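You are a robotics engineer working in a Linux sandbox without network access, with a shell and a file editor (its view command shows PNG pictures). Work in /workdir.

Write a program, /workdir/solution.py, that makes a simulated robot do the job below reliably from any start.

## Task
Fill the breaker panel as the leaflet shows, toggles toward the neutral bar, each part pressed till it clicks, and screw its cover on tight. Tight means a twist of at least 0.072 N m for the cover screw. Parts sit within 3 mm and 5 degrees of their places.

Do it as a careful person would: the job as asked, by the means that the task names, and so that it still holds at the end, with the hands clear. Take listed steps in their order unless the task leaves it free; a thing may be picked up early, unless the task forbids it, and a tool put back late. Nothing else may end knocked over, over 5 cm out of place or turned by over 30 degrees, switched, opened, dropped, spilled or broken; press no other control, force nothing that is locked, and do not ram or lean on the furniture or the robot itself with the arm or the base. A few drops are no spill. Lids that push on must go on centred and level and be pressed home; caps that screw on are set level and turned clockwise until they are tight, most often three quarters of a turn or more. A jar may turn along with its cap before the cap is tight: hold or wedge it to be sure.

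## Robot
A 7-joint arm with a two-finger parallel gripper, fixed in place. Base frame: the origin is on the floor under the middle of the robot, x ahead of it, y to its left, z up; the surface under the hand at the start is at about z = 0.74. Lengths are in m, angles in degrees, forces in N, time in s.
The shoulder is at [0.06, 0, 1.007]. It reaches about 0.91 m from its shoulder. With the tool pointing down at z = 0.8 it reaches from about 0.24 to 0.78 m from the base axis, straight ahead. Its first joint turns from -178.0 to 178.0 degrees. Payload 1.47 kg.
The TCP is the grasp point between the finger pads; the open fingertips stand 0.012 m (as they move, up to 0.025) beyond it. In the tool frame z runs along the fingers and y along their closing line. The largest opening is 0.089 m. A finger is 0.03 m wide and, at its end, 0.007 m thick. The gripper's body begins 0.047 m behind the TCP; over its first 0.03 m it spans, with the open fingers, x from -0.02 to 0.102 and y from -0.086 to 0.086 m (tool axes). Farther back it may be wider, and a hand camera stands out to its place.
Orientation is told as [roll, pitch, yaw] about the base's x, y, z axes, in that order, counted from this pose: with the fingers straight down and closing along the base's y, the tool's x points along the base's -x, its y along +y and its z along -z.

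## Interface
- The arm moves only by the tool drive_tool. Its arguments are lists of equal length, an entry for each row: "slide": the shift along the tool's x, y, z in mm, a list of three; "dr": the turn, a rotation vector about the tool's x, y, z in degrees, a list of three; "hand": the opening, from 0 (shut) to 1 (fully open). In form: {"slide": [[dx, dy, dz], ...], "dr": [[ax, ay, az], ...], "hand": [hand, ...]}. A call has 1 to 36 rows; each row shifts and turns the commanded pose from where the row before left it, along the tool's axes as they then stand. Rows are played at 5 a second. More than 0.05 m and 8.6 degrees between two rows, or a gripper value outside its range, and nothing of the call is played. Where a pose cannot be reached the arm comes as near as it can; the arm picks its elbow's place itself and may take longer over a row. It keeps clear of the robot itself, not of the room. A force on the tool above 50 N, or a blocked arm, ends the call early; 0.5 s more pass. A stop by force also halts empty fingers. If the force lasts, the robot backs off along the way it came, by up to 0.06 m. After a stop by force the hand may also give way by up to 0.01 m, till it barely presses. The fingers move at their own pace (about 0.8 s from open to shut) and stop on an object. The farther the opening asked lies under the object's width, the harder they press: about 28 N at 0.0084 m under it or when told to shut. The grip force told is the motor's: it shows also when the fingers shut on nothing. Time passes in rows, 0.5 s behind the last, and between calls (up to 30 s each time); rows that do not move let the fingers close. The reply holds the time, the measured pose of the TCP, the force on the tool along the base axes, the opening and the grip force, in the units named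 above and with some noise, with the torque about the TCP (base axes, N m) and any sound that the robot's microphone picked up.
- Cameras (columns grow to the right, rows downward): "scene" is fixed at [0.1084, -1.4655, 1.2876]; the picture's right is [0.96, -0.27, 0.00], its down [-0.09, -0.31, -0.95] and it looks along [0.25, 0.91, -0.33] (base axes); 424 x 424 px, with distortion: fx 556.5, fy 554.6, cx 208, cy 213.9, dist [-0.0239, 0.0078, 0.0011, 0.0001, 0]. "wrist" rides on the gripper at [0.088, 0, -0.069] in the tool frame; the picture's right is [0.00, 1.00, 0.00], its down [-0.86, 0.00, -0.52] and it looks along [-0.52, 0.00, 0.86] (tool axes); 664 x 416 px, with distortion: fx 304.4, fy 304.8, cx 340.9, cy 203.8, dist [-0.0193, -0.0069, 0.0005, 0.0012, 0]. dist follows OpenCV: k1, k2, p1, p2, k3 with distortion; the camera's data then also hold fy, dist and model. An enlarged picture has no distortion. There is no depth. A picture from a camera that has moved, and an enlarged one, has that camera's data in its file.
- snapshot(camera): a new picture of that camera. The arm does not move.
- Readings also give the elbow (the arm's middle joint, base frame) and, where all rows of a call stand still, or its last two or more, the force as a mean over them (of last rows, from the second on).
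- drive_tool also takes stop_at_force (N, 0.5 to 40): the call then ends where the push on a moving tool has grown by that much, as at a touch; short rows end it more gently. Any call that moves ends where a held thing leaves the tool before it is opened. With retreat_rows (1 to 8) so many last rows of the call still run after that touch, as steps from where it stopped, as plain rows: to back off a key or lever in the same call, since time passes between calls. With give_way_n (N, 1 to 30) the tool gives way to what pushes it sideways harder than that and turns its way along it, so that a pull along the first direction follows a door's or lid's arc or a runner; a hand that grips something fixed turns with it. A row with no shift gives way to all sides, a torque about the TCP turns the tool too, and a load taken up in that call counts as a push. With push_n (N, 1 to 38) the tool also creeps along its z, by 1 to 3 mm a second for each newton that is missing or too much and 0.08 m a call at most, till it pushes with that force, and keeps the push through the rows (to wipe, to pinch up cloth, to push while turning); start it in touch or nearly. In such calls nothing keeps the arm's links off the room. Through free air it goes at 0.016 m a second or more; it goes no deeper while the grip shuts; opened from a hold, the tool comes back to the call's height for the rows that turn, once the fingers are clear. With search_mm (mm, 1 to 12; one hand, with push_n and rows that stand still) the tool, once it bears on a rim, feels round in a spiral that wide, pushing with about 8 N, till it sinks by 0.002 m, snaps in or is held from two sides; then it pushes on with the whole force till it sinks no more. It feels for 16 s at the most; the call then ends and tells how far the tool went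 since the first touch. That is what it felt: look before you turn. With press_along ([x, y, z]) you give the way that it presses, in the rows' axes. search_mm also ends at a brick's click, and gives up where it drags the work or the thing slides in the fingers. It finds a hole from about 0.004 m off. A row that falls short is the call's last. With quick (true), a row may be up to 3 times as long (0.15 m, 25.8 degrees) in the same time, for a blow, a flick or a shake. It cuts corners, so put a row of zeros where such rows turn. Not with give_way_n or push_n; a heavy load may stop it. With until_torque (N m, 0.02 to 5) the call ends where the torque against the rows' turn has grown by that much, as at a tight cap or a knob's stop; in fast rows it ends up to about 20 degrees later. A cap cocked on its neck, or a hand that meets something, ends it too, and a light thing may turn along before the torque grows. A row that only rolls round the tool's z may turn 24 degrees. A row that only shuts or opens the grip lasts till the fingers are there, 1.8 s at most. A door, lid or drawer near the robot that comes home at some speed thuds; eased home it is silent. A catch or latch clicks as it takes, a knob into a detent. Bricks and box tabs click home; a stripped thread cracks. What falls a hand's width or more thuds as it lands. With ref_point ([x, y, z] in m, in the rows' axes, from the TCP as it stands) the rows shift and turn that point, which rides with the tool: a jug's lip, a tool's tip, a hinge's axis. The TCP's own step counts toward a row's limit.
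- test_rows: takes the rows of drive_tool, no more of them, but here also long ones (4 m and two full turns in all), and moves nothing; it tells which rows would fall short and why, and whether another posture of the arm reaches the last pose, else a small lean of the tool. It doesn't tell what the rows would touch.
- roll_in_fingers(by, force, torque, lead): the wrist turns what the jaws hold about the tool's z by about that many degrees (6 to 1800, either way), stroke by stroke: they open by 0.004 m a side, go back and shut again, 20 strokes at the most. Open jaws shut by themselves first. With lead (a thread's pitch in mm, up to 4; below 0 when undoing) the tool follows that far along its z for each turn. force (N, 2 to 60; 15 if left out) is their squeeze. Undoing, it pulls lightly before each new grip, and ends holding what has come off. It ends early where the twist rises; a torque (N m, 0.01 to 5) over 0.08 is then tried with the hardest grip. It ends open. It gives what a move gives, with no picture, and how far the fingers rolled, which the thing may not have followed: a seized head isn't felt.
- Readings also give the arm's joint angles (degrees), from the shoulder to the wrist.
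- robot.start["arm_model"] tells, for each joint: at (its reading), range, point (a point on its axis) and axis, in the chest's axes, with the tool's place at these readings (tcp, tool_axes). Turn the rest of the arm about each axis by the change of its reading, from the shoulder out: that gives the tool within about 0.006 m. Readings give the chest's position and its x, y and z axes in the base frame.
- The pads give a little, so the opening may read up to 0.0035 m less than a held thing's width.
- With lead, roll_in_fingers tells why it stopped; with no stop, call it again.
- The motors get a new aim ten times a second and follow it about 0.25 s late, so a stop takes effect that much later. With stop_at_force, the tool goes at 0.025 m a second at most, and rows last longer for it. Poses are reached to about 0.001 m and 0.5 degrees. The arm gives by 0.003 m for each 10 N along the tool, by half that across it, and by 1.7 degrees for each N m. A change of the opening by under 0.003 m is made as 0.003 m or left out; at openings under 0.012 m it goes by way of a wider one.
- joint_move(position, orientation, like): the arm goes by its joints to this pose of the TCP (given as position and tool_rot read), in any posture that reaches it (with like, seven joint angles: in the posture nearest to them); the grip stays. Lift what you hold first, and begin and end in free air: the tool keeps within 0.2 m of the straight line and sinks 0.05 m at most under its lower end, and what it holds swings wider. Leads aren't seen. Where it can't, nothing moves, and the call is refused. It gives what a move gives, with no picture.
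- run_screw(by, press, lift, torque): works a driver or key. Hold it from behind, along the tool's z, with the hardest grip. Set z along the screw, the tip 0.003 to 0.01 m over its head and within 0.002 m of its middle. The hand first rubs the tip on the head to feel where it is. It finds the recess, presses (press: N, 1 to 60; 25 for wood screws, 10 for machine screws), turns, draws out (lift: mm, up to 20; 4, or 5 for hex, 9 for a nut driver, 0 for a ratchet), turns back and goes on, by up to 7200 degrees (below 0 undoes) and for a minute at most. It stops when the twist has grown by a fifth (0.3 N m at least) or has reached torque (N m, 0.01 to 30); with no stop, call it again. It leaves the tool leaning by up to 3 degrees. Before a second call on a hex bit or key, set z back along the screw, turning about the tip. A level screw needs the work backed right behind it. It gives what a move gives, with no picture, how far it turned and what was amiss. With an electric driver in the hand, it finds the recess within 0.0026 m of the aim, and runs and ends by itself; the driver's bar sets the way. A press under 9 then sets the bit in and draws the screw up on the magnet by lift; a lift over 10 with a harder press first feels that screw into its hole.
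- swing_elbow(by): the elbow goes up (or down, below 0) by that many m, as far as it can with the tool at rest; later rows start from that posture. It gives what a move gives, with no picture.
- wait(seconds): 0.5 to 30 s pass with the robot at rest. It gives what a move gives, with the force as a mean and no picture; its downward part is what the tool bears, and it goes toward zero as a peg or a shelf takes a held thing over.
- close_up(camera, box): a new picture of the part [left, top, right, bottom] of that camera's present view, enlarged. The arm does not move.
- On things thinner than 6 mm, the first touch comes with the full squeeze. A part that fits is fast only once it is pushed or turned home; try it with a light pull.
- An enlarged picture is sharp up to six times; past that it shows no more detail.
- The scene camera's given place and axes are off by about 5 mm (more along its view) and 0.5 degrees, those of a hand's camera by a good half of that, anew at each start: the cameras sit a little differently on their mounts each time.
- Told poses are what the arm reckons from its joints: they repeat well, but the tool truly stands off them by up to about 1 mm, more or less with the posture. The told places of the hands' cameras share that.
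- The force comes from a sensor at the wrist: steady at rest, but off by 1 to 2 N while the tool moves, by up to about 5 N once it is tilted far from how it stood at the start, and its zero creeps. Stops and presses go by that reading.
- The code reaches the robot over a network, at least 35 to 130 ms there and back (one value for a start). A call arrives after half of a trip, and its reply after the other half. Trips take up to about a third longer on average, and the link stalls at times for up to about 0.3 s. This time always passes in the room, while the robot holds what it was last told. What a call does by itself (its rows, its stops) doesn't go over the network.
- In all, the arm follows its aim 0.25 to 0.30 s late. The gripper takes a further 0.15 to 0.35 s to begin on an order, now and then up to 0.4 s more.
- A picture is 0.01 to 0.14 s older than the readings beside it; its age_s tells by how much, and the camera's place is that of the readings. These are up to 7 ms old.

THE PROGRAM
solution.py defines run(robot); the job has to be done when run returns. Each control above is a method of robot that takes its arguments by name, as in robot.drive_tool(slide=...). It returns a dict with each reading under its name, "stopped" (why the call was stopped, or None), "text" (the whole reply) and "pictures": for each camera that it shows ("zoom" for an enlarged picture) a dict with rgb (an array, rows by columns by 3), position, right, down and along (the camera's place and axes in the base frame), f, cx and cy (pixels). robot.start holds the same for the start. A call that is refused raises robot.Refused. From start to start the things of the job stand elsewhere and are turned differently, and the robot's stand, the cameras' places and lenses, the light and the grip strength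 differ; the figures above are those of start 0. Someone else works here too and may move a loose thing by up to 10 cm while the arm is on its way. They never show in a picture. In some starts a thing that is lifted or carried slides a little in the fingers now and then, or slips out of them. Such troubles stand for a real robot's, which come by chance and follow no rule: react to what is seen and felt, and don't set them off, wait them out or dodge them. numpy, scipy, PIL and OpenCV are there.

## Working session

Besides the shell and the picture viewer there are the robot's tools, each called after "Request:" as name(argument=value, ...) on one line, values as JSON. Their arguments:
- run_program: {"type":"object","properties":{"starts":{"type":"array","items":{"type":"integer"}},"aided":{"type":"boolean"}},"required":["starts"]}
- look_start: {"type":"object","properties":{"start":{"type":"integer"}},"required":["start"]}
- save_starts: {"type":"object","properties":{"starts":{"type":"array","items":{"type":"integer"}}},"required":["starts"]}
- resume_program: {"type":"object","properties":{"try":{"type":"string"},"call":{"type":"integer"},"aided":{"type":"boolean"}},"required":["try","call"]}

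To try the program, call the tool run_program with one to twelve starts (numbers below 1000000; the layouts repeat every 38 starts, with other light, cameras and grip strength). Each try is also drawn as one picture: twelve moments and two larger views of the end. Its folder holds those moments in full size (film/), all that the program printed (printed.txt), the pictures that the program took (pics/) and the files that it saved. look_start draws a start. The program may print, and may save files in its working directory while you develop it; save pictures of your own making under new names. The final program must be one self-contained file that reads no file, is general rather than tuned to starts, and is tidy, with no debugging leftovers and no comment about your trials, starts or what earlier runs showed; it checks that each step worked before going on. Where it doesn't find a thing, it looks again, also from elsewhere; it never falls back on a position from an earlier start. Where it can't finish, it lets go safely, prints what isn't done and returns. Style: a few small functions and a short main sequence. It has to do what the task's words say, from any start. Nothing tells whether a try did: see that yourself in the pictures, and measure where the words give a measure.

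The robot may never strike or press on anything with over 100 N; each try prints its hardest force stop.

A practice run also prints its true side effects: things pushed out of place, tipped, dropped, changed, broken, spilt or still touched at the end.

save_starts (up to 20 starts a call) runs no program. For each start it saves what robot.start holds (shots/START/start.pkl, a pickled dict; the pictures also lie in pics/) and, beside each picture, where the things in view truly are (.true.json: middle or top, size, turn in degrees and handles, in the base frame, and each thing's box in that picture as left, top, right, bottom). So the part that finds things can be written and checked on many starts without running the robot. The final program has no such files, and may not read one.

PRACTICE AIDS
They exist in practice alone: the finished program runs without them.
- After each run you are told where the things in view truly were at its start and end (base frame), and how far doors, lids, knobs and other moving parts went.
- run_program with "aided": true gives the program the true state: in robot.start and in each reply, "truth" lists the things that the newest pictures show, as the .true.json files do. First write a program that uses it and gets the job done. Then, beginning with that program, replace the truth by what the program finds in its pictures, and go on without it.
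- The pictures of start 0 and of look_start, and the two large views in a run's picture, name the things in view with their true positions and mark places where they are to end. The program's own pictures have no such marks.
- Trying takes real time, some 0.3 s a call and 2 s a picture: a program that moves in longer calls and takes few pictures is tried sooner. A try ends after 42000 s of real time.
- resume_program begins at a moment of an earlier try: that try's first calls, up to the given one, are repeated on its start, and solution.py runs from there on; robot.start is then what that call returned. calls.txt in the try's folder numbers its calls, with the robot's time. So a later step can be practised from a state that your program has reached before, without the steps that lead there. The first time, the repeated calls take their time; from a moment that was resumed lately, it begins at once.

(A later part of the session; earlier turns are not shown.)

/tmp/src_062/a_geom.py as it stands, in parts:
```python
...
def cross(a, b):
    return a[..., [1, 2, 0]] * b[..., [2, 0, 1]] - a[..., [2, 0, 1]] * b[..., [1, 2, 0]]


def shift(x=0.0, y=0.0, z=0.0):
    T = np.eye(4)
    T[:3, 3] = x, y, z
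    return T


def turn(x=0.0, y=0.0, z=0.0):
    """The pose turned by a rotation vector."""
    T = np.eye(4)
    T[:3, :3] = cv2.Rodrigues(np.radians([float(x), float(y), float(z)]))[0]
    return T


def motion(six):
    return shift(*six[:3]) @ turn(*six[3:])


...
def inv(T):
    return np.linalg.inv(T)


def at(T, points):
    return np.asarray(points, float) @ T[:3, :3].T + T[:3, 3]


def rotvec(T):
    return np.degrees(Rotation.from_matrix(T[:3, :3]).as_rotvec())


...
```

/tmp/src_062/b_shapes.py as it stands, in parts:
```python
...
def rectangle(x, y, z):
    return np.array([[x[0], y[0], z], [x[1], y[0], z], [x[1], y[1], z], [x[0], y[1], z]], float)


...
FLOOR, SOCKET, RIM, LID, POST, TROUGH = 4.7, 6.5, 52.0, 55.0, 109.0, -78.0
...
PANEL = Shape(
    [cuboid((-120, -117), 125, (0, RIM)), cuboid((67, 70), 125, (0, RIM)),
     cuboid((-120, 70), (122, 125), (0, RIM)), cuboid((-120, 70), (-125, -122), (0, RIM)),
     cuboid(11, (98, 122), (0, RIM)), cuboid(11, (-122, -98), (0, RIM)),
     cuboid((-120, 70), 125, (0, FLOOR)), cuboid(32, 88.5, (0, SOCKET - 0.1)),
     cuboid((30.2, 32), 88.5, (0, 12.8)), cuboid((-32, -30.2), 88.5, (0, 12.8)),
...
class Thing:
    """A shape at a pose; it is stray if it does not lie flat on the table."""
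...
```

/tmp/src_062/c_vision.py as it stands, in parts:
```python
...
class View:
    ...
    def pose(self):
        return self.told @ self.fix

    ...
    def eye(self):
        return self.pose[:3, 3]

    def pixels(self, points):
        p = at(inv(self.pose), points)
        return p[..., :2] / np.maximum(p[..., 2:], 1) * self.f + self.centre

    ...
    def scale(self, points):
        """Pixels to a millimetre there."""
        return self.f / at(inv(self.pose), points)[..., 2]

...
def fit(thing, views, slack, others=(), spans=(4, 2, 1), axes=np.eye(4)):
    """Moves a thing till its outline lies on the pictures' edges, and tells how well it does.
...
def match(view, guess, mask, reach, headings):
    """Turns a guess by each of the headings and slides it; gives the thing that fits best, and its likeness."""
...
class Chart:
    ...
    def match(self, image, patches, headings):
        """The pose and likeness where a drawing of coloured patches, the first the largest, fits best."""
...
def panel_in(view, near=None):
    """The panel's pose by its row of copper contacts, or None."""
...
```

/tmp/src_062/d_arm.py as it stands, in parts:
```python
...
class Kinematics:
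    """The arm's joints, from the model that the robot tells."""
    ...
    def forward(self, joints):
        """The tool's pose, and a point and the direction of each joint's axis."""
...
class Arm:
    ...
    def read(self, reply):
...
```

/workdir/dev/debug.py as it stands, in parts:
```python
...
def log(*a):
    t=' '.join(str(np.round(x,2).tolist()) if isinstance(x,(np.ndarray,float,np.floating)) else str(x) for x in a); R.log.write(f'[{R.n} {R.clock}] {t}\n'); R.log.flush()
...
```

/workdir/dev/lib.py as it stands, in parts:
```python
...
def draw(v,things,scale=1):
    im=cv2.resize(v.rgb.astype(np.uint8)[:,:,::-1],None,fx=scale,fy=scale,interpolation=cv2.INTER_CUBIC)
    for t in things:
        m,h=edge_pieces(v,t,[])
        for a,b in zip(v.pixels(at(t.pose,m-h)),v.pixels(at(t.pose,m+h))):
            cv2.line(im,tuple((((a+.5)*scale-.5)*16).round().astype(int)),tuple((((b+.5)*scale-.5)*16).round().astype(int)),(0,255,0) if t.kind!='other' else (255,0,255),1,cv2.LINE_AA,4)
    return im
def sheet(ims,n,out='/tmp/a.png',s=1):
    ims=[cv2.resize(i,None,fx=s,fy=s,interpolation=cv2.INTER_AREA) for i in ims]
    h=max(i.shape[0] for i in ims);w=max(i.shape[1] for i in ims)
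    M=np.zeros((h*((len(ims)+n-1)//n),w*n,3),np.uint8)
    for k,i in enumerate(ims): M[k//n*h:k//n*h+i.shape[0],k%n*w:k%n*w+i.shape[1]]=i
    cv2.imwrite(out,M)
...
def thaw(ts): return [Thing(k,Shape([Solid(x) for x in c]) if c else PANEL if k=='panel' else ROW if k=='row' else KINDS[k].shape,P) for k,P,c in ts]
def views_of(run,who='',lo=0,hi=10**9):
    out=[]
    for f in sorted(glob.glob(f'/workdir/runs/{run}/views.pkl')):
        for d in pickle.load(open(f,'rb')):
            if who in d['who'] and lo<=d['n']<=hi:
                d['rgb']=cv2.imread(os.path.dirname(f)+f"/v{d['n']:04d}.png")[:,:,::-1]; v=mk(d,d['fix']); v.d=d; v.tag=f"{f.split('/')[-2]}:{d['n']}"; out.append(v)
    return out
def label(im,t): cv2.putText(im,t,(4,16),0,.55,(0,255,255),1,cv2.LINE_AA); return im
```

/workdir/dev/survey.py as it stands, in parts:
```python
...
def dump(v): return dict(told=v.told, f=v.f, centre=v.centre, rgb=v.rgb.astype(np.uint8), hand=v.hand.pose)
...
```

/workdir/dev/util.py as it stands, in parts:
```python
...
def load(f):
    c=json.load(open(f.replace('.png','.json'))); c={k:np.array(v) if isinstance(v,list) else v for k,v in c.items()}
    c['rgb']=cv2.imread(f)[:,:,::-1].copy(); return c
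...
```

```bash
cd /workdir; for f in runs/0[456]*_start*/log.txt; do grep -H "calibrate" $f | sed -E 's/runs\///; s/\/log.txt:\[[^]]*\] calibrate//' ; done | awk '{print $1,$2,$5}' | tr -d ',' | sort -k2 -n -r | awk 'NR<=24{printf "%s %s %s | ",$1,$2,$3} {n++; s+=$2} END{print "\n",n,s/n}'
cat > dev/t_cal.py <<'E'
exec(open('/workdir/dev/lib.py').read())
run=sys.argv[1]
vs=views_of(run,'panel_views',0,int(sys.argv[2]) if len(sys.argv)>2 else 17)
ims=[]
for v in vs[-6:]:
    v.fix=np.eye(4)
    first=thaw(v.d['things'])[1].pose
    P=panel_in(v,first); seen=Thing('panel',PANEL,P)
    q=fit(seen,[v],(5,5,8,1,1,2),spans=(3,2,1,.6)) if P is not None else -1
    print(v.tag,round(q,2),None if P is None else (np.r_[P[:3,3],rotvec(P)].round(1),np.r_[seen.pose[:3,3],rotvec(seen.pose)].round(1)))
    ims.append(label(draw(v,[seen] if P is not None else []),f'{v.tag} {q:.2f}'))
sheet(ims,2)
E
python3 dev/t_cal.py 062_start236
```

```text
043_start88 4.41 754.7 | 062_start236 0.88 742.0 | 062_start236 0.68 743.2 | 061_start208 0.47 738.6 | 049_start89 0.46 739.9 | 046_start51 0.45 739.6 | 043_start80 0.38 739.0 | 062_start231 0.34 739.9 | 049_start91 0.33 740.2 | 049_start87 0.33 740.1 | 051_start26 0.32 740.1 | 054_start159 0.31 739.9 | 051_start21 0.29 740.2 | 046_start84 0.29 739.5 | 046_start52 0.29 739.3 | 059_start202 0.28 738.8 | 054_start103 0.28 739.4 | 051_start24 0.28 739.0 | 044_start53 0.28 739.9 | 053_start123 0.27 739.3 | 052_start123 0.27 739.2 | 051_start92 0.27 739.5 | 051_start25 0.27 739.9 | 048_start57 0.27 737.9 | 
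 118 0.265593
062_start236:6 1.0 (array([535., -35., 740.,   0.,   0.,   0.]), array([ 5.348e+02, -3.610e+01,  7.381e+02, -2.000e-01, -2.000e-01,
        1.000e-01]))
062_start236:8 1.0 (array([531., -29., 740.,   0.,   0.,   0.]), array([ 5.311e+02, -3.030e+01,  7.363e+02, -3.000e-01, -1.000e-01,
        2.000e-01]))
062_start236:10 1.0 (array([530., -32., 740.,   0.,   0.,   0.]), array([ 5.303e+02, -2.940e+01,  7.337e+02, -3.000e-01,  1.000e-01,
        2.000e-01]))
062_start236:12 1.0 (array([532., -29., 740.,   0.,   0.,   0.]), array([ 5.339e+02, -2.840e+01,  7.342e+02, -1.000e-01, -1.000e-01,
        3.000e-01]))
062_start236:14 1.0 (array([535., -29., 740.,   0.,   0.,   0.]), array([ 5.356e+02, -2.920e+01,  7.367e+02, -2.000e-01, -3.000e-01,
        0.000e+00]))
062_start236:16 1.0 (array([533., -26., 740.,   0.,   0.,   0.]), array([ 5.332e+02, -2.500e+01,  7.375e+02, -6.000e-01,  1.000e-01,
        1.000e-01]))
```

View /tmp/a.png

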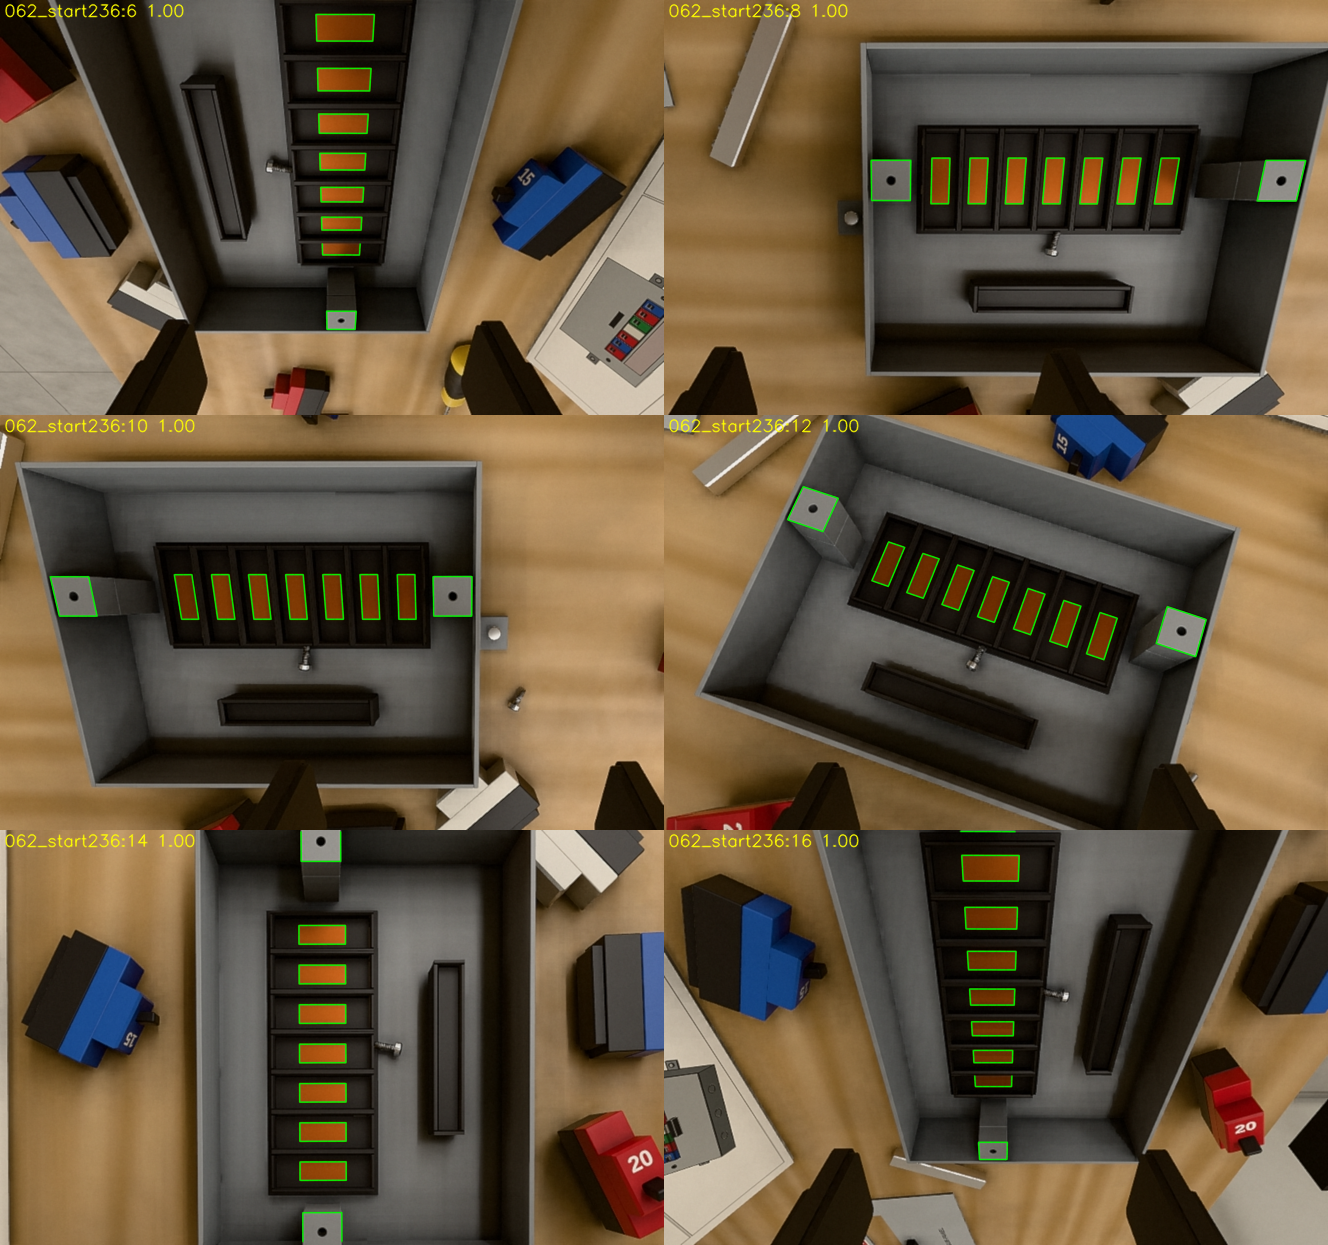

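```bash
cd /workdir; sed -n 1,60p src/c_vision.py; cat > dev/t_cal2.py <<'E'
exec(open('/workdir/dev/lib.py').read())
np.set_printoptions(suppress=True,linewidth=170)
marks = np.vstack([rectangle((-30, 30), (-85, 85), SOCKET), [[0, POST, RIM], [0, -POST, RIM]]])
def sight(vs):
    out=[]
    for v in vs:
        v.fix=np.eye(4); first=thaw(v.d['things'])[1].pose
        P=panel_in(v,first); seen=Thing('panel',PANEL,P)
        if P is not None and fit(seen,[v],(5,5,8,1,1,2),spans=(3,2,1,.6))>.85: out.append((v,v.pixels(at(seen.pose,marks)),v.f))
    return out
def solve(S,sig,wz=.6):
    first=thaw(S[0][0].d['things'])[1].pose.copy(); first[2,3]=740
    sig=np.array(sig,float); fr=np.nonzero(sig)[0]
    def mis(y,only=False):
        x=np.zeros(13); x[fr]=y
        P=first@motion(x[:6]); parts=[]
        for v,px,f in S:
            v.fix=motion(x[6:12]); v.f=f*(1+x[12]/100); parts.append((v.pixels(at(P,marks))-px)/v.scale(P[:3,3])); v.f=f
        if only: return x,parts
        return np.concatenate([p.ravel() for p in parts]+[.6*y/sig[fr]])
    x,parts=mis(least_squares(mis,np.zeros(len(fr))).x,True)
    return x,parts
if __name__=='__main__':
  for run in sys.argv[1:]:
    vs=views_of(run,'panel_views<find_panel')
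    S=sight(vs[:6])
    for name,sig in (('now',[99,99,1,0,0,99,2,2,4,.3,.3,.3,0]),('wide',[99,99,9,0,0,99,9,9,9,3,3,3,0]),('+f',[99,99,1,0,0,99,2,2,4,.3,.3,.3,2]),('+tilt',[99,99,9,2,2,99,9,9,9,3,3,3,0]),('all',[99,99,9,2,2,99,9,9,9,3,3,3,3])):
        x,parts=solve(S,sig); print(run,name,round(np.sqrt(np.mean(np.square(parts))),2),x.round(2))
        if name in('now',): print('   per view',np.mean(parts,1).round(1).tolist())
E
python3 dev/t_cal2.py 062_start236 062_start231 061_start208 062_start228; grep -E "^  (5|7|9|11|13|15) " runs/062_start236/log.txt | cut -c1-200
```

```text
# ---------------------------------------------------------------- pictures

def ramp(values, none, full):
    return np.clip((values - none) / (full - none), 0, 1)


def blurred(image, spread):
    return cv2.GaussianBlur(image, (0, 0), spread)


def without_lines(image, length):
    """What stands out over the rows and columns of an image that run on for that length."""
    opened = [cv2.morphologyEx(image, cv2.MORPH_OPEN, np.ones(size, np.uint8)) for size in ((1, length), (length, 1))]
    return image - np.maximum(*opened)


def told_pose(picture):
    return frame(np.multiply(picture["position"], 1000), picture["down"], picture["along"])


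class View:
    """A picture of the wrist camera; fix corrects the camera's told place."""

    def __init__(self, picture, fix, hand):
        self.told, self.fix, self.hand = told_pose(picture), fix, hand
        self.f, self.centre = picture["f"], np.array([picture["cx"], picture["cy"]])
        self.rgb = np.ascontiguousarray(picture["rgb"])
        self.size = np.array(self.rgb.shape[1::-1])

    def smooth(self):
        return blurred(np.float32(self.rgb), 0.9)

    def light(self):
        return blurred((np.float32(self.rgb) / 255) ** 2, 0.9)

    @property
    def pose(self):
        return self.told @ self.fix

    @property
    def eye(self):
        return self.pose[:3, 3]

    def pixels(self, points):
        p = at(inv(self.pose), points)
        return p[..., :2] / np.maximum(p[..., 2:], 1) * self.f + self.centre

    def ground(self, pixels, z):
        """Where the rays through the pixels meet the level z."""
        flat = (np.asarray(pixels, float) - self.centre) / self.f
        rays = np.concatenate([flat, np.ones_like(flat[..., :1])], -1) @ self.pose[:3, :3].T
        return self.eye + rays * (z - self.eye[2]) / np.minimum(rays[..., 2:], -1e-3)

    def scale(self, points):
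        """Pixels to a millimetre there."""
        return self.f / at(inv(self.pose), points)[..., 2]
062_start236 now 0.97 [ 5.06  2.74  2.02  0.    0.   -0.1   0.   -2.79 -7.26 -0.32 -0.02  0.22  0.  ]
   per view [[-0.9, -0.4], [-0.6, -0.5], [-0.4, -0.4], [1.8, 0.5], [1.3, 0.2], [-1.0, 0.5]]
062_start236 wide 0.97 [ 5.05  2.75  2.1   0.    0.   -0.11  0.01 -3.   -7.34 -0.37 -0.02  0.23  0.  ]
062_start236 +f 0.97 [ 5.06  2.74  2.05  0.    0.   -0.1   0.01 -2.83 -7.14 -0.33 -0.02  0.22 -0.07]
062_start236 +tilt 0.9 [ 4.95  2.53  2.21 -0.67  0.07 -0.1  -0.71 -2.44 -7.36 -0.26  0.16  0.24  0.  ]
062_start236 all 0.9 [ 4.96  2.53  2.35 -0.67  0.08 -0.1  -0.7  -2.74 -6.75 -0.33  0.16  0.24 -0.36]
062_start231 now 0.37 [-3.73  2.11 -0.11  0.    0.    1.01 -1.32  0.46  5.8  -0.01 -0.15  0.09  0.  ]
   per view [[0.4, 0.3], [0.1, -0.1], [-0.0, -0.1], [-0.6, 0.3], [-0.3, -0.2], [0.6, -0.1]]
062_start231 wide 0.37 [-3.72  2.11 -0.12  0.    0.    1.01 -1.32  0.46  5.82 -0.01 -0.15  0.09  0.  ]
062_start231 +f 0.37 [-3.73  2.1  -0.15  0.    0.    1.01 -1.32  0.53  5.66  0.   -0.15  0.09  0.09]
062_start231 +tilt 0.36 [-3.68  2.14 -0.12  0.11 -0.07  1.   -1.21  0.4   5.82 -0.03 -0.18  0.1   0.  ]
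062_start231 all 0.36 [-3.68  2.14 -0.14  0.11 -0.08  1.   -1.22  0.43  5.77 -0.02 -0.18  0.1   0.03]
061_start208 now 0.51 [-4.13  1.06 -1.46  0.    0.    0.01  0.71  0.95  2.23 -0.4  -0.06  0.21  0.  ]
   per view [[0.1, 0.2], [-0.6, 0.1], [-0.1, 0.3], [0.4, -0.6], [1.1, 0.1], [-0.6, -0.0]]
061_start208 wide 0.5 [-4.09  1.08 -1.72  0.    0.   -0.    0.73  0.49  2.38 -0.48 -0.07  0.22  0.  ]
061_start208 +f 0.51 [-4.14  1.06 -1.58  0.    0.    0.01  0.71  1.11  1.88 -0.36 -0.06  0.21  0.23]
061_start208 +tilt 0.46 [-4.14  0.94 -1.62 -0.42 -0.    0.02  0.3   0.92  2.34 -0.39  0.05  0.23  0.  ]
061_start208 all 0.46 [-4.16  0.93 -1.77 -0.42 -0.02  0.02  0.3   1.17  1.88 -0.33  0.05  0.23  0.3 ]
062_start228 now 0.15 [ 1.81  1.73 -0.37  0.    0.    0.02 -2.36 -1.73  0.94  0.08  0.03  0.18  0.  ]
   per view [[-0.0, -0.1], [0.1, 0.0], [0.2, -0.0], [-0.1, 0.0], [-0.3, -0.1], [0.2, 0.2]]
062_start228 wide 0.15 [ 1.82  1.73 -0.43  0.    0.    0.01 -2.43 -1.86  0.98  0.06  0.04  0.2   0.  ]
062_start228 +f 0.15 [ 1.8   1.73 -0.44  0.    0.    0.02 -2.37 -1.61  0.66  0.11  0.03  0.18  0.17]
062_start228 +tilt 0.15 [ 1.83  1.73 -0.43  0.   -0.01  0.01 -2.43 -1.85  0.98  0.06  0.04  0.2   0.  ]
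062_start228 all 0.15 [ 1.82  1.73 -0.51  0.   -0.02  0.01 -2.44 -1.68  0.67  0.1   0.04  0.2   0.19]
  5 13.1 joint0  [529.1, -21.7, 909.1] [0.1, -9.8, -89.8] F[0.1, 0.3, 0.2] M[-0.05, 0.0, 0.01] w88.8 J[5, 4, -3, 123, -12, 54, -82] 
  7 15.9 joint0  [468.6, 77.4, 917.0] [0.1, 18.2, -179.8] F[0.2, 0.7, -0.3] M[-0.09, 0.02, -0.03] w88.8 J[11, -17, 1, 150, -7, 30, 17] 
  9 17.7 joint0  [468.6, -142.8, 916.9] [0.0, 18.1, -179.8] F[-0.1, 0.8, -0.7] M[-0.11, -0.06, -0.04] w88.8 J[-21, -13, 0, 146, 12, 31, -31] 
  11 19.9 joint0  [421.3, -72.4, 882.9] [0.1, 40.2, -160.1] F[0.5, 1.2, -0.7] M[-0.11, -0.01, -0.09] w88.8 J[9, -27, -23, 166, 66, 12, -97] 
  13 25.1 joint0  [529.4, 75.3, 978.6] [0.0, 30.3, 89.8] F[-0.6, 0.4, -0.1] M[-0.05, -0.07, 0.06] w88.8 J[23, 8, -1, 107, -28, 79, 122] 
  15 26.9 joint0  [528.8, -44.0, 908.8] [0.2, -10.0, 90.2] F[0.1, 0.0, -0.3] M[0.0, 0.0, 0.01] w88.8 J[-8, 5, -1, 121, 12, 57, 73] 
```

```bash
cd /workdir; cat > dev/t_cal3.py <<'E'
exec(open('/workdir/dev/t_cal2.py').read().split("if __name__")[0])
import re
st=pickle.load(open('/workdir/shots/0/start.pkl','rb')); K=Kinematics(st)
def joints_of(run):
    J={}
    for l in open(f'/workdir/runs/{run}/log.txt'):
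        m=re.match(r'  (\d+) .* J(\[[^]]*\])',l)
        if m: J[int(m[1])]=np.radians(json.loads(m[2]))
    return J
def data(run):
    vs=views_of(run,'panel_views<find_panel')[:6]; J=joints_of(run); S=sight(vs)
    return [dict(told=v.told,f=f,c=v.centre,px=px,q=J[max(n for n in J if n<v.d['n'])],hand=v.d['hand'],first=thaw(v.d['things'])[1].pose,n=v.d['n']) for v,px,f in S]
if __name__=='__main__':
    out={}
    for d in sorted(glob.glob('/workdir/runs/0[56]*_start*')+glob.glob('/workdir/runs/04[6-9]*_start*')):
        run=os.path.basename(d)
        if not os.path.exists(d+'/views.pkl'): continue
        try:
            vs=[x for x in pickle.load(open(d+'/views.pkl','rb')) if 'panel_views<find_panel' in x['who']][:6]
            if len(vs)<6: continue
            V=[]
            for x in vs:
                x['rgb']=cv2.imread(d+f"/v{x['n']:04d}.png")[:,:,::-1]; v=mk(x,np.eye(4)); v.d=x; V.append(v)
            J=joints_of(run)
            out[run]=[dict(told=v.told,f=f,c=v.centre,px=px,q=J[max(n for n in J if n<v.d['n'])],hand=v.d['hand'],first=thaw(v.d['things'])[1].pose,n=v.d['n']) for v,px,f in sight(V)]
        except Exception as e: print(run,'err',e)
    pickle.dump(out,open('/tmp/cal.pkl','wb')); print(len(out))
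E
time python3 dev/t_cal3.py
```

```text
100
real	2m1.973s
user	1m49.977s
sys	0m1.583s
```

```bash
cd /workdir; cat > dev/t_cal4.py <<'E'
exec(open('/workdir/dev/t_cal3.py').read().split("if __name__")[0])
D=pickle.load(open('/tmp/cal.pkl','rb'))
def jac(d):
    T,pts,ax=K.forward(d['q']); off=d['hand'][:3,3]-T[:3,3]
    return pts+off,ax
def solve(S,sj=0,st=0,sr=0,sz=1.67,sm=1.,sf=(2,2,4,.3,.3,.3)):
    first=S[0]['first'].copy(); first[2,3]=740; n=len(S); A=[jac(d) for d in S]
    sig=np.r_[99,99,sz,99,sf,[sj]*7,np.tile([st]*3+[sr]*3,n)]; fr=np.nonzero(sig)[0]
    def mis(y,only=False):
        x=np.zeros(len(sig)); x[fr]=y*sig[fr]; P=at(first@motion([*x[:3],0,0,x[3]]),marks); parts=[]; fix=motion(x[4:10])
        for k,d in enumerate(S):
            pts,ax=A[k]; h=d['hand'][:3,3]; w=x[10:17]@ax; t=np.radians(x[10:17])@np.cross(ax,h-pts); e=x[17+6*k:23+6*k]
            E=shift(*h+t+e[:3])@turn(*w+e[3:])@shift(*-h)
            p=at(inv(E@d['told']@fix),P); parts.append((p[:,:2]/p[:,2:]*d['f']+d['c']-d['px'])*p[:,2].mean()/d['f'])
        if only: return x,np.sqrt(np.mean(np.square(parts)))
        return np.r_[np.ravel(parts)/sm,y]
    return mis(least_squares(mis,np.zeros(len(fr))).x,True)
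if __name__=='__main__':
  for run in ('062_start236','062_start231','061_start208','049_start89','046_start51','062_start228','048_start57'):
    for name,k in (('now',{}),('joints',dict(sj=.1,sm=.1,sz=3)),('joints z',dict(sj=.1,sm=.1,sz=.3)),('views',dict(st=.5,sr=.1,sm=.1,sz=3)),('views z',dict(st=.5,sr=.1,sm=.1,sz=.5))):
        x,r=solve(D[run],**k); print(run,name.ljust(9),round(r,2),'z',x[2].round(1),'fix',x[4:10].round(2),x[10:17].round(2) if 'sj' in k else '')
E
python3 dev/t_cal4.py
```

```text
Traceback (most recent call last):
  File "/workdir/dev/t_cal4.py", line 1, in <module>
    exec(open('/workdir/dev/t_cal3.py').read().split("if __name__")[0])
    ~~~~^^^^^^^^^^^^^^^^^^^^^^^^^^^^^^^^^^^^^^^^^^^^^^^^^^^^^^^^^^^^^^^
  File "<string>", line 1
    exec(open('/workdir/dev/t_cal2.py').read().split("
                                                     ^
SyntaxError: unterminated string literal (detected at line 1)
```

```bash
cd /workdir; sed -i '1s/.*/exec(open("\/workdir\/dev\/t_cal3.py").read().rsplit("\\nif __name__",1)[0])/' dev/t_cal4.py; python3 dev/t_cal4.py
```

```text
062_start236 now       0.91 z 2.1 fix [-0.01 -2.25 -7.25 -0.21 -0.    0.19] 
062_start236 joints    0.1 z -0.2 fix [-0.12 -2.24 -5.96 -0.02  0.   -0.3 ] [-0.07  0.16 -0.15 -0.05  0.45 -0.12 -0.06]
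062_start236 joints z  0.1 z -0.2 fix [-0.11 -2.22 -5.97 -0.01 -0.   -0.3 ] [-0.07  0.16 -0.14 -0.05  0.45 -0.11 -0.06]
062_start236 views     0.04 z 2.5 fix [ 0.56 -1.65 -7.56 -0.11 -0.12 -0.02] 
062_start236 views z   0.04 z 0.9 fix [ 0.53 -2.22 -6.14 -0.12 -0.11 -0.03] 
062_start231 now       0.34 z -0.1 fix [-1.3   0.46  5.76 -0.02 -0.15  0.07] 
062_start231 joints    0.12 z -1.1 fix [-1.35 -1.22  6.36 -0.31 -0.13  0.3 ] [ 0.   -0.04  0.01  0.08 -0.16 -0.08 -0.02]
062_start231 joints z  0.12 z -0.7 fix [-1.33 -1.12  6.27 -0.3  -0.14  0.3 ] [ 0.01 -0.05 -0.01  0.06 -0.16 -0.05 -0.02]
062_start231 views     0.02 z 0.2 fix [-2.22 -0.51  5.42 -0.24  0.07  0.06] 
062_start231 views z   0.02 z 0.1 fix [-2.22 -0.56  5.56 -0.24  0.07  0.06] 
061_start208 now       0.48 z -1.4 fix [ 0.66  1.25  2.18 -0.34 -0.04  0.18] 
061_start208 joints    0.12 z 0.1 fix [ 0.17  2.39  1.19 -0.24  0.15 -0.1 ] [-0.01 -0.19 -0.37  0.11  0.2   0.05 -0.  ]
061_start208 joints z  0.12 z 0.1 fix [ 0.17  2.38  1.21 -0.24  0.15 -0.1 ] [-0.01 -0.18 -0.37  0.11  0.2   0.04 -0.  ]
061_start208 views     0.03 z -0.7 fix [ 0.6   1.75  1.46 -0.31  0.01  0.03] 
061_start208 views z   0.03 z -0.2 fix [ 0.6   1.93  1.02 -0.3   0.    0.04] 
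049_start89 now       0.46 z -0.1 fix [-0.78  3.13 -0.87 -0.44  0.1   0.28] 
049_start89 joints    0.14 z -1.2 fix [-0.91  3.25 -1.37 -0.46  0.11  0.12] [-0.07  0.17 -0.06 -0.    0.2   0.1   0.  ]
049_start89 joints z  0.15 z -0.7 fix [-0.91  3.33 -1.41 -0.45  0.1   0.13] [-0.07  0.12 -0.05 -0.    0.19  0.12 -0.  ]
049_start89 views     0.04 z 0.3 fix [-0.74  2.52 -1.23 -0.65  0.11  0.19] 
049_start89 views z   0.04 z 0.1 fix [-0.74  2.45 -1.05 -0.65  0.11  0.19] 
046_start51 now       0.46 z -0.4 fix [ 1.01  2.48  2.71 -0.28  0.03  0.18] 
046_start51 joints    0.17 z -1.1 fix [ 1.13  3.47  2.46 -0.09 -0.02 -0.02] [ 0.18  0.18  0.08 -0.1   0.19  0.08  0.02]
046_start51 joints z  0.17 z -0.6 fix [ 1.13  3.52  2.42 -0.08 -0.03 -0.01] [ 0.17  0.13  0.1  -0.11  0.18  0.09  0.01]
046_start51 views     0.03 z -0.0 fix [ 1.15  2.76  2.25 -0.29  0.01  0.11] 
046_start51 views z   0.03 z -0.0 fix [ 1.15  2.77  2.23 -0.29  0.01  0.11] 
062_start228 now       0.15 z -0.3 fix [-2.23 -1.61  0.89  0.1   0.    0.16] 
062_start228 joints    0.1 z -0.9 fix [-2.32 -2.34  1.31  0.   -0.01  0.27] [ 0.01  0.05  0.08 -0.04 -0.05 -0.02 -0.  ]
062_start228 joints z  0.1 z -0.5 fix [-2.31 -2.27  1.24  0.01 -0.01  0.27] [ 0.02 -0.    0.1  -0.03 -0.05 -0.01 -0.  ]
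062_start228 views     0.03 z 0.1 fix [-2.58 -1.84  0.49  0.02  0.07  0.23] 
062_start228 views z   0.03 z 0.0 fix [-2.58 -1.87  0.56  0.02  0.07  0.23] 
048_start57 now       0.23 z -2.1 fix [ 0.37 -0.46 -1.16 -0.05  0.05  0.21] 
048_start57 joints    0.1 z -1.9 fix [ 0.44 -0.74 -1.55 -0.14  0.04  0.08] [ 0.07  0.04  0.06 -0.01  0.1   0.11  0.07]
048_start57 joints z  0.1 z -1.1 fix [ 0.45 -0.57 -1.78 -0.13  0.03  0.06] [ 0.11 -0.02  0.08 -0.04  0.1   0.16  0.1 ]
048_start57 views     0.03 z -1.4 fix [ 0.49 -1.17 -1.55 -0.25  0.05  0.14] 
048_start57 views z   0.03 z -0.4 fix [ 0.49 -0.79 -2.42 -0.25  0.05  0.14] 
```

```bash
cd /workdir; grep -n "^ROW\|^PANEL" -A4 src/b_shapes.py | cut -c1-160; sed -n 1,109p src/a_geom.py | grep -n "def " ; cat > dev/t_cal5.py <<'E'
exec(open("/workdir/dev/t_cal3.py").read().rsplit("\nif __name__",1)[0])
D=pickle.load(open('/tmp/cal.pkl','rb')); out={}
for run in D:
    J=joints_of(run); L=[]
    for x in pickle.load(open(f'/workdir/runs/{run}/views.pkl','rb')):
        if 'line_up' not in x['who']: continue
        for kind,P,Q,q in x['fits']:
            if kind in('panel','row') and q>.8:
                T=x['told']@x['fix']; d=-T[:3,3]
                # the marks near the hand, as seen
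                y=np.clip(at(inv(Q),x['hand'][:3,3])[1],-70,70); m=np.array([[0,y,SOCKET if kind=='panel' else 55]])
                p=at(inv(T),at(Q,m)); L.append(dict(kind=kind+('H' if x['hand'][2,2]>-.7 else ''),m=m,dir=p[0,:2]/p[0,2],told=x['told'],hand=x['hand'],q=J[max(n for n in J if n<x['n'])],n=x['n']))
    out[run]=L
pickle.dump(out,open('/tmp/lu.pkl','wb')); print(collections.Counter(d['kind'] for L in out.values() for d in L))
E
python3 dev/t_cal5.py
cat > dev/t_cal6.py <<'E'
exec(open("/workdir/dev/t_cal4.py").read().rsplit("\nif __name__",1)[0])
LU=pickle.load(open('/tmp/lu.pkl','rb'))
def resid(S,x,d):
    first=S[0]['first'].copy(); first[2,3]=740; P=at(first@motion([*x[:3],0,0,x[3]]),d['m'])
    pts,ax=jac(d); h=d['hand'][:3,3]; E=shift(*h+np.radians(x[10:17])@np.cross(ax,h-pts))@turn(*x[10:17]@ax)@shift(*-h)
    p=at(inv(E@d['told']@motion(x[4:10])),P)[0]; return (p[:2]/p[2]-d['dir'])*p[2]
if __name__=='__main__':
  for name,k in (('now',{}),('joints',dict(sj=.1,sm=.2,sz=3)),('joints z',dict(sj=.1,sm=.2,sz=.3)),('joints z .15',dict(sj=.15,sm=.2,sz=.3,sf=(2,2,3,.25,.25,.25)))):
    r=collections.defaultdict(list); X=[]
    for run,S in D.items():
        if len(S)<6: continue
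        x,_=solve(S,**k); X.append(x[:17])
        for d in LU[run]: r[d['kind']].append(resid(S,x,d))
    print(name); print('  x mean',np.mean(X,0)[2:].round(2),'\n  x sd  ',np.std(X,0)[2:].round(2))
    for kk,v in r.items(): v=np.array(v); print('  ',kk,len(v),'mean',v.mean(0).round(2),'sd',v.std(0).round(2),'p99',np.percentile(np.linalg.norm(v,axis=1),[90,99,100]).round(1))
E
time python3 dev/t_cal6.py
```

```text
109:PANEL = Shape(
110-    [cuboid((-120, -117), 125, (0, RIM)), cuboid((67, 70), 125, (0, RIM)),
111-     cuboid((-120, 70), (122, 125), (0, RIM)), cuboid((-120, 70), (-125, -122), (0, RIM)),
112-     cuboid(11, (98, 122), (0, RIM)), cuboid(11, (-122, -98), (0, RIM)),
113-     cuboid((-120, 70), 125, (0, FLOOR)), cuboid(32, 88.5, (0, SOCKET - 0.1)),
--
139:ROW = Shape([Solid(at(shift(0, y, SOCKET), solid.corners)) for colour, y in zip(LEAFLET_ORDER, SLOTS)
140-             for solid in (BLANK if colour == "white" else BREAKER).solids[1:]])
141-BAR = Shape([cuboid(6, 50, 8)] + [Solid(np.vstack([ring(2.7, z, y=y, n=8) for z in (8, 11)]))
142-                                  for y in 12.0 * np.arange(-3.5, 4)])
143-# A screw's frame lies in the middle of its head, the shank along -z.
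27:def unit(v):
31:def cross(a, b):
35:def shift(x=0.0, y=0.0, z=0.0):
41:def turn(x=0.0, y=0.0, z=0.0):
48:def motion(six):
52:def frame(origin, y, z):
61:def inv(T):
65:def at(T, points):
69:def rotvec(T):
73:def heading(v):
77:def gap(A, B):
82:def spun(pose, angle):
87:def attitude(pose):
92:def upright(pose):
97:def between(A, B, step=40.0, spin=0.0):
107:def tip_reach(width):
Counter({'panel': 1496, 'rowH': 282, 'row': 106})
now
  x mean [-0.31  0.29  0.06  0.05  0.39 -0.08  0.01  0.01  0.    0.    0.    0.    0.    0.    0.  ] 
  x sd   [0.48 0.53 1.44 1.61 3.15 0.14 0.16 0.16 0.   0.   0.   0.   0.   0.   0.  ]
   panel 1496 mean [-0.05 -0.02] sd [0.3  0.31] p99 [0.7 1.3 2. ]
   row 106 mean [0.05 0.13] sd [0.29 0.27] p99 [0.6 1.1 1.4]
   rowH 282 mean [-0.08 -0.05] sd [0.5  0.52] p99 [1.1 2.  2.1]
joints
  x mean [-0.68  0.29  0.05 -0.16  0.38 -0.12  0.02 -0.01  0.    0.03 -0.01  0.01  0.02 -0.   -0.  ] 
  x sd   [0.62 0.54 1.54 1.95 3.22 0.15 0.18 0.16 0.02 0.06 0.09 0.07 0.07 0.06 0.02]
   panel 1496 mean [-0.05  0.02] sd [0.28 0.32] p99 [0.7 1.1 2.3]
   row 106 mean [0.02 0.18] sd [0.33 0.23] p99 [0.6 0.9 1.7]
   rowH 282 mean [-0.18  0.26] sd [0.44 0.74] p99 [1.5 2.7 2.8]
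joints z
  x mean [-0.25  0.29  0.06 -0.04  0.28 -0.11  0.01 -0.01  0.    0.   -0.01  0.    0.01  0.02 -0.  ] 
  x sd   [0.24 0.54 1.54 1.92 3.23 0.15 0.18 0.16 0.02 0.06 0.08 0.06 0.07 0.05 0.02]
   panel 1496 mean [-0.03  0.05] sd [0.27 0.29] p99 [0.6 1.1 2.3]
   row 106 mean [0.01 0.18] sd [0.33 0.23] p99 [0.6 0.9 1.7]
   rowH 282 mean [-0.16 -0.01] sd [0.42 0.61] p99 [1.1 2.7 2.8]
joints z .15
  x mean [-0.25  0.29  0.06 -0.04  0.27 -0.11  0.01 -0.    0.    0.   -0.01  0.    0.01  0.02 -0.01] 
  x sd   [0.24 0.55 1.54 1.93 3.22 0.15 0.17 0.15 0.05 0.08 0.1  0.08 0.07 0.06 0.05]
   panel 1496 mean [-0.03  0.05] sd [0.27 0.3 ] p99 [0.6 1.1 2.3]
   row 106 mean [0.   0.18] sd [0.33 0.23] p99 [0.7 0.9 1.7]
   rowH 282 mean [-0.16 -0.02] sd [0.43 0.64] p99 [1.2 2.7 2.8]
real	0m31.502s
user	0m31.607s
sys	0m0.088s
```

```bash
cd /workdir; cat > dev/t_cal7.py <<'E'
exec(open("/workdir/dev/t_cal6.py").read().rsplit("\nif __name__",1)[0])
def joint(S,L,sj):
    first=S[0]['first'].copy(); first[2,3]=740
    sig=np.r_[99,99,.5,99,2,2,3,.2,.2,.2,[sj+1e-9]*7]
    O=[dict(d,m=marks,dir=(d['px']-d['c'])/d['f'],kind='cal') for d in S]+[dict(d,dir=d['dir'][None]) for d in L]
    A=[jac(d) for d in O]
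    def mis(y,only=False):
        x=y*sig; P=first@motion([*x[:3],0,0,x[3]]); parts=[]; fix=motion(x[4:10])
        for d,(pts,ax) in zip(O,A):
            h=d['hand'][:3,3]; E=shift(*h+np.radians(x[10:17])@np.cross(ax,h-pts))@turn(*x[10:17]@ax)@shift(*-h)
            p=at(inv(E@d['told']@fix)@P,d['m']); parts.append((p[:,:2]/p[:,2:]-d['dir'])*p[:,2:])
        if only: return x,[(d['kind'],p) for d,p in zip(O,parts)]
        return np.r_[np.concatenate([p.ravel()/(.2 if len(p)>1 else .12) for p in parts]),y]
    return mis(least_squares(mis,np.zeros(17)).x,True)
for sj in (0,.15):
    r=collections.defaultdict(list); X=[]
    for run,S in list(D.items())[-45:]:
        if len(S)<6 or len(LU[run])<10: continue
        x,parts=joint(S,LU[run],sj); X.append(x)
        for k,p in parts: r[k]+=p.tolist()
        if run=='062_start236': print(x.round(2))
    print(sj,'x sd',np.std(X,0)[2:].round(2),'mean',np.mean(X,0)[2:].round(2))
    for kk,v in r.items(): v=np.array(v); print('  ',kk,len(v),'mean',v.mean(0).round(2),'sd',v.std(0).round(2),'p99',np.percentile(np.linalg.norm(v,axis=1),[90,99,100]).round(1))
E
time python3 dev/t_cal7.py; L=runs/062_start236/log.txt; grep -E "check_load|line_up|fit take|TROUBLE" $L | sed -n 1,75p | cut -c1-110
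```

```text
[ 4.92  2.81  2.87 -0.13  0.97 -2.89 -7.99 -0.4  -0.2   0.1   0.    0.    0.    0.    0.    0.    0.  ]
0 x sd [0.64 0.54 1.54 1.62 3.95 0.15 0.17 0.15 0.   0.   0.   0.   0.   0.   0.  ] mean [-0.32  0.32  0.29 -0.2   0.76 -0.12  0.02  0.04  0.    0.    0.    0.    0.    0.    0.  ]
   cal 1224 mean [0.02 0.01] sd [0.33 0.25] p99 [0.6 1.4 2.1]
   panel 595 mean [-0.02 -0.01] sd [0.25 0.18] p99 [0.4 0.9 1.9]
   row 44 mean [0.06 0.07] sd [0.25 0.18] p99 [0.5 0.9 1.1]
   rowH 122 mean [0.02 0.01] sd [0.43 0.22] p99 [0.7 1.5 1.6]
[ 5.5   2.86  2.02  0.    0.53 -1.   -7.5   0.07 -0.13 -0.24 -0.13  0.23 -0.07 -0.2   0.41  0.04 -0.12]
0.15 x sd [0.5  0.59 1.53 1.61 3.91 0.13 0.15 0.11 0.12 0.08 0.08 0.06 0.09 0.05 0.06] mean [-0.22  0.32  0.24 -0.02  0.68 -0.09  0.04  0.02  0.01 -0.   -0.03 -0.    0.02  0.02 -0.01]
   cal 1224 mean [ 0.02 -0.  ] sd [0.17 0.18] p99 [0.4 0.7 1. ]
   panel 595 mean [-0.01 -0.  ] sd [0.19 0.16] p99 [0.3 0.8 1.9]
   row 44 mean [0.05 0.06] sd [0.23 0.17] p99 [0.4 0.8 1.1]
   rowH 122 mean [-0.02  0.  ] sd [0.17 0.2 ] p99 [0.3 0.9 1.2]
[72 168.8] take TROUBLE the fingers missed the screw part
[212 542.6] fit take bar q 0.94 [-0.3, -1.2, 0.0, -0.0, 0.0, 0.3]
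[218 560.2] fit check_load bar q 0.78 [-0.5, 2.5, 1.9, -0.0, -2.2, -0.0]
[226 575.7] fit take bar q 0.32 [-2.5, -1.9, 0.0, -0.0, 0.0, 1.6]
[226 575.7] take TROUBLE the bar part is not where it was
[269 714.6] fit take bar q 0.69 [-3.3, 6.5, 0.0, 0.0, -0.0, -8.6]
[274 730.0] fit check_load bar q 0.51 [-2.7, -0.7, -5.2, -0.0, 3.9, -0.0]
[278 740.1] put TROUBLE the bar part did not come down as it should
[338 958.0] fit check_load bar q 0.6 [-2.9, -0.7, 2.5, 0.0, 4.2, 0.0]
[358 1014.3] fit check_load bar q 0.44 [-9.9, -0.7, 1.9, -0.0, 0.9, -0.0]
[362 1023.0] put TROUBLE the bar part did not come down as it should
[414 1198.9] fit check_load bar q 0.78 [0.1, 1.2, 3.2, 0.0, 2.2, -0.0]
[430 1249.8] take TROUBLE something is in the way to the bar part
[490 1475.0] fit check_load bar q 0.47 [3.7, -0.9, -3.3, 0.0, 2.7, -0.0]
[494 1484.5] put TROUBLE the bar part did not come down as it should
[554 1715.1] fit check_load bar q 0.42 [-4.4, -0.9, -1.6, -0.0, 3.6, 0.0]
[558 1724.0] put TROUBLE the bar part did not come down as it should
[610 1881.4] fit check_load bar q 0.61 [-6.1, 2.3, 3.5, 0.0, -0.7, -0.0]
[625 1939.0] fit take bar q 0.92 [0.0, 4.2, 0.0, 0.0, 0.0, 0.0]
[630 1951.3] fit check_load bar q 0.63 [-2.1, -0.5, -4.7, 0.0, 2.4, -0.0]
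[630 1951.3] fit line_up panel q 0.69 [-0.2, 2.2, 0.0, 0.0, 0.0, 0.0]
[632 1954.6] fit check_load bar q 0.62 [2.1, -0.4, 2.4, -0.0, -4.5, -0.0]
[632 1954.6] fit line_up panel q 0.69 [-0.2, 0.3, 0.0, 0.0, 0.0, 0.0]
[647 1982.6] fit take blue q 0.73 [1.0, 2.4, 0.0, -0.0, 0.0, 0.2]
[653 2002.2] fit check_load blue q 0.76 [0.7, 2.9, -2.8, -0.0, 0.0, -0.0]
[660 2014.7] fit take blue q 0.57 [-3.9, -3.2, 0.0, -0.0, 0.0, -1.4]
[665 2026.8] fit check_load blue q 0.82 [4.2, 2.3, -5.3, 0.0, -0.2, 0.0]
[673 2044.7] fit take blue q 0.74 [3.8, 2.4, 0.0, 0.0, 0.0, -0.8]
[679 2064.1] fit check_load blue q 0.89 [1.5, 2.8, -3.1, -0.0, -0.2, -0.0]
[679 2064.1] fit line_up panel q 0.73 [0.0, -1.8, 0.0, 0.0, 0.0, -0.0]
[681 2068.2] fit check_load blue q 0.79 [0.3, -0.0, -0.5, 0.0, -0.5, 0.0]
[681 2068.2] fit line_up panel q 0.72 [-0.0, 0.6, 0.0, 0.0, 0.0, 0.0]
[686 2073.2] fit check_load blue q 0.8 [-0.2, 0.0, 0.2, -0.0, 0.1, 0.0]
[686 2073.2] fit line_up panel q 0.7 [-0.0, 0.2, 0.0, 0.0, 0.0, -0.0]
[691 2078.2] fit check_load blue q 0.8 [0.1, -0.0, -0.1, -0.0, 0.0, -0.0]
[691 2078.2] fit line_up panel q 0.7 [-0.1, -0.2, 0.0, 0.0, 0.0, -0.0]
[696 2083.2] fit check_load blue q 0.79 [0.0, 0.0, -0.0, 0.0, 0.0, 0.0]
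[696 2083.2] fit line_up panel q 0.68 [-0.0, 0.2, 0.0, 0.0, 0.0, 0.0]
[701 2088.2] fit check_load blue q 0.78 [-0.1, 0.0, 0.2, 0.0, 0.1, -0.0]
[701 2088.2] fit line_up panel q 0.68 [-0.1, -0.1, 0.0, 0.0, 0.0, -0.0]
[706 2093.1] fit check_load blue q 0.77 [-0.0, -0.0, 0.1, -0.0, 0.1, 0.0]
[706 2093.1] fit line_up panel q 0.96 [-2.0, -0.2, 0.0, 0.0, 0.0, -0.0]
[711 2098.0] fit check_load blue q 0.77 [-0.0, 0.0, 0.1, 0.0, 0.1, 0.0]
[711 2098.0] fit line_up panel q 0.98 [0.1, 0.2, 0.0, 0.0, 0.0, -0.0]
[724 2112.9] fit take red q 0.79 [1.1, 2.7, 0.0, 0.0, 0.0, 0.6]
[729 2126.7] fit check_load red q 0.94 [-0.1, 2.4, -2.7, 0.0, 0.1, 0.0]
[729 2126.7] fit line_up panel q 1.0 [0.3, -1.0, 0.0, 0.0, 0.0, -0.0]
[731 2132.0] fit check_load red q 0.74 [0.3, 0.3, -0.4, -0.0, 0.0, 0.0]
[731 2132.0] fit line_up panel q 0.89 [-0.1, 0.8, 0.0, 0.0, 0.0, 0.0]
[736 2137.1] fit check_load red q 0.73 [-0.0, 0.0, -0.0, 0.0, -0.3, -0.0]
[736 2137.1] fit line_up panel q 0.9 [0.2, 0.1, 0.0, 0.0, 0.0, 0.0]
[741 2142.1] fit check_load red q 0.75 [0.0, -0.0, -0.1, 0.0, -0.0, 0.0]
[741 2142.1] fit line_up panel q 0.91 [0.0, 0.1, 0.0, 0.0, 0.0, 0.0]
[754 2162.2] fit take green q 0.86 [3.4, -2.1, 0.0, -0.0, 0.0, -0.0]
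[760 2182.2] fit check_load green q 0.67 [1.0, 2.1, -0.0, -0.0, 5.8, -0.0]
[768 2196.3] fit take green q 0.73 [1.8, -3.5, 0.0, 0.0, 0.0, -0.2]
[773 2209.9] fit check_load green q 0.92 [1.4, 2.5, -2.9, -0.0, 0.3, -0.0]
[773 2209.9] fit line_up panel q 1.0 [0.1, -1.1, 0.0, 0.0, 0.0, -0.0]
[775 2215.1] fit check_load green q 0.77 [0.3, 0.2, -0.4, -0.0, -0.2, 0.0]
[775 2215.1] fit line_up panel q 0.88 [0.1, 0.5, 0.0, 0.0, 0.0, 0.0]
[780 2220.2] fit check_load green q 0.76 [0.0, 0.0, 0.0, 0.0, 0.1, -0.0]
[780 2220.2] fit line_up panel q 0.88 [-0.1, -0.3, 0.0, 0.0, 0.0, 0.0]
[786 2226.1] fit check_load green q 0.75 [0.0, 0.0, 0.1, -0.0, 0.2, 0.0]
[786 2226.1] fit line_up panel q 0.9 [0.2, 0.1, 0.0, 0.0, 0.0, 0.0]
[800 2247.6] fit take white q 0.83 [0.9, -2.7, 0.0, -0.0, 0.0, -0.5]
[805 2263.6] fit check_load white q 0.85 [3.6, 2.9, -4.6, -0.0, -0.2, 0.0]
[813 2281.4] fit take white q 0.78 [4.0, 2.5, 0.0, 0.0, 0.0, -0.5]
[819 2301.8] fit check_load white q 0.87 [2.7, 2.8, -3.3, -0.0, -0.4, 0.0]
[819 2301.8] fit line_up panel q 1.0 [-0.9, -0.0, 0.0, 0.0, 0.0, -0.0]
[821 2306.9] fit check_load white q 0.75 [-0.0, -0.1, -0.2, 0.0, -0.4, 0.0]
[821 2306.9] fit line_up panel q 0.89 [0.1, 0.8, 0.0, 0.0, 0.0, -0.0]
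[826 2311.8] fit check_load white q 0.76 [0.0, -0.0, -0.1, 0.0, 0.0, 0.0]
[826 2311.8] fit line_up panel q 0.92 [-0.1, 0.3, 0.0, 0.0, 0.0, -0.0]
[831 2316.8] fit check_load white q 0.77 [0.0, -0.0, 0.0, 0.0, 0.0, 0.0]
[831 2316.8] fit line_up panel q 0.9 [-0.1, -0.1, 0.0, 0.0, 0.0, -0.0]
real	0m20.774s
user	0m20.885s
sys	0m0.080s
```

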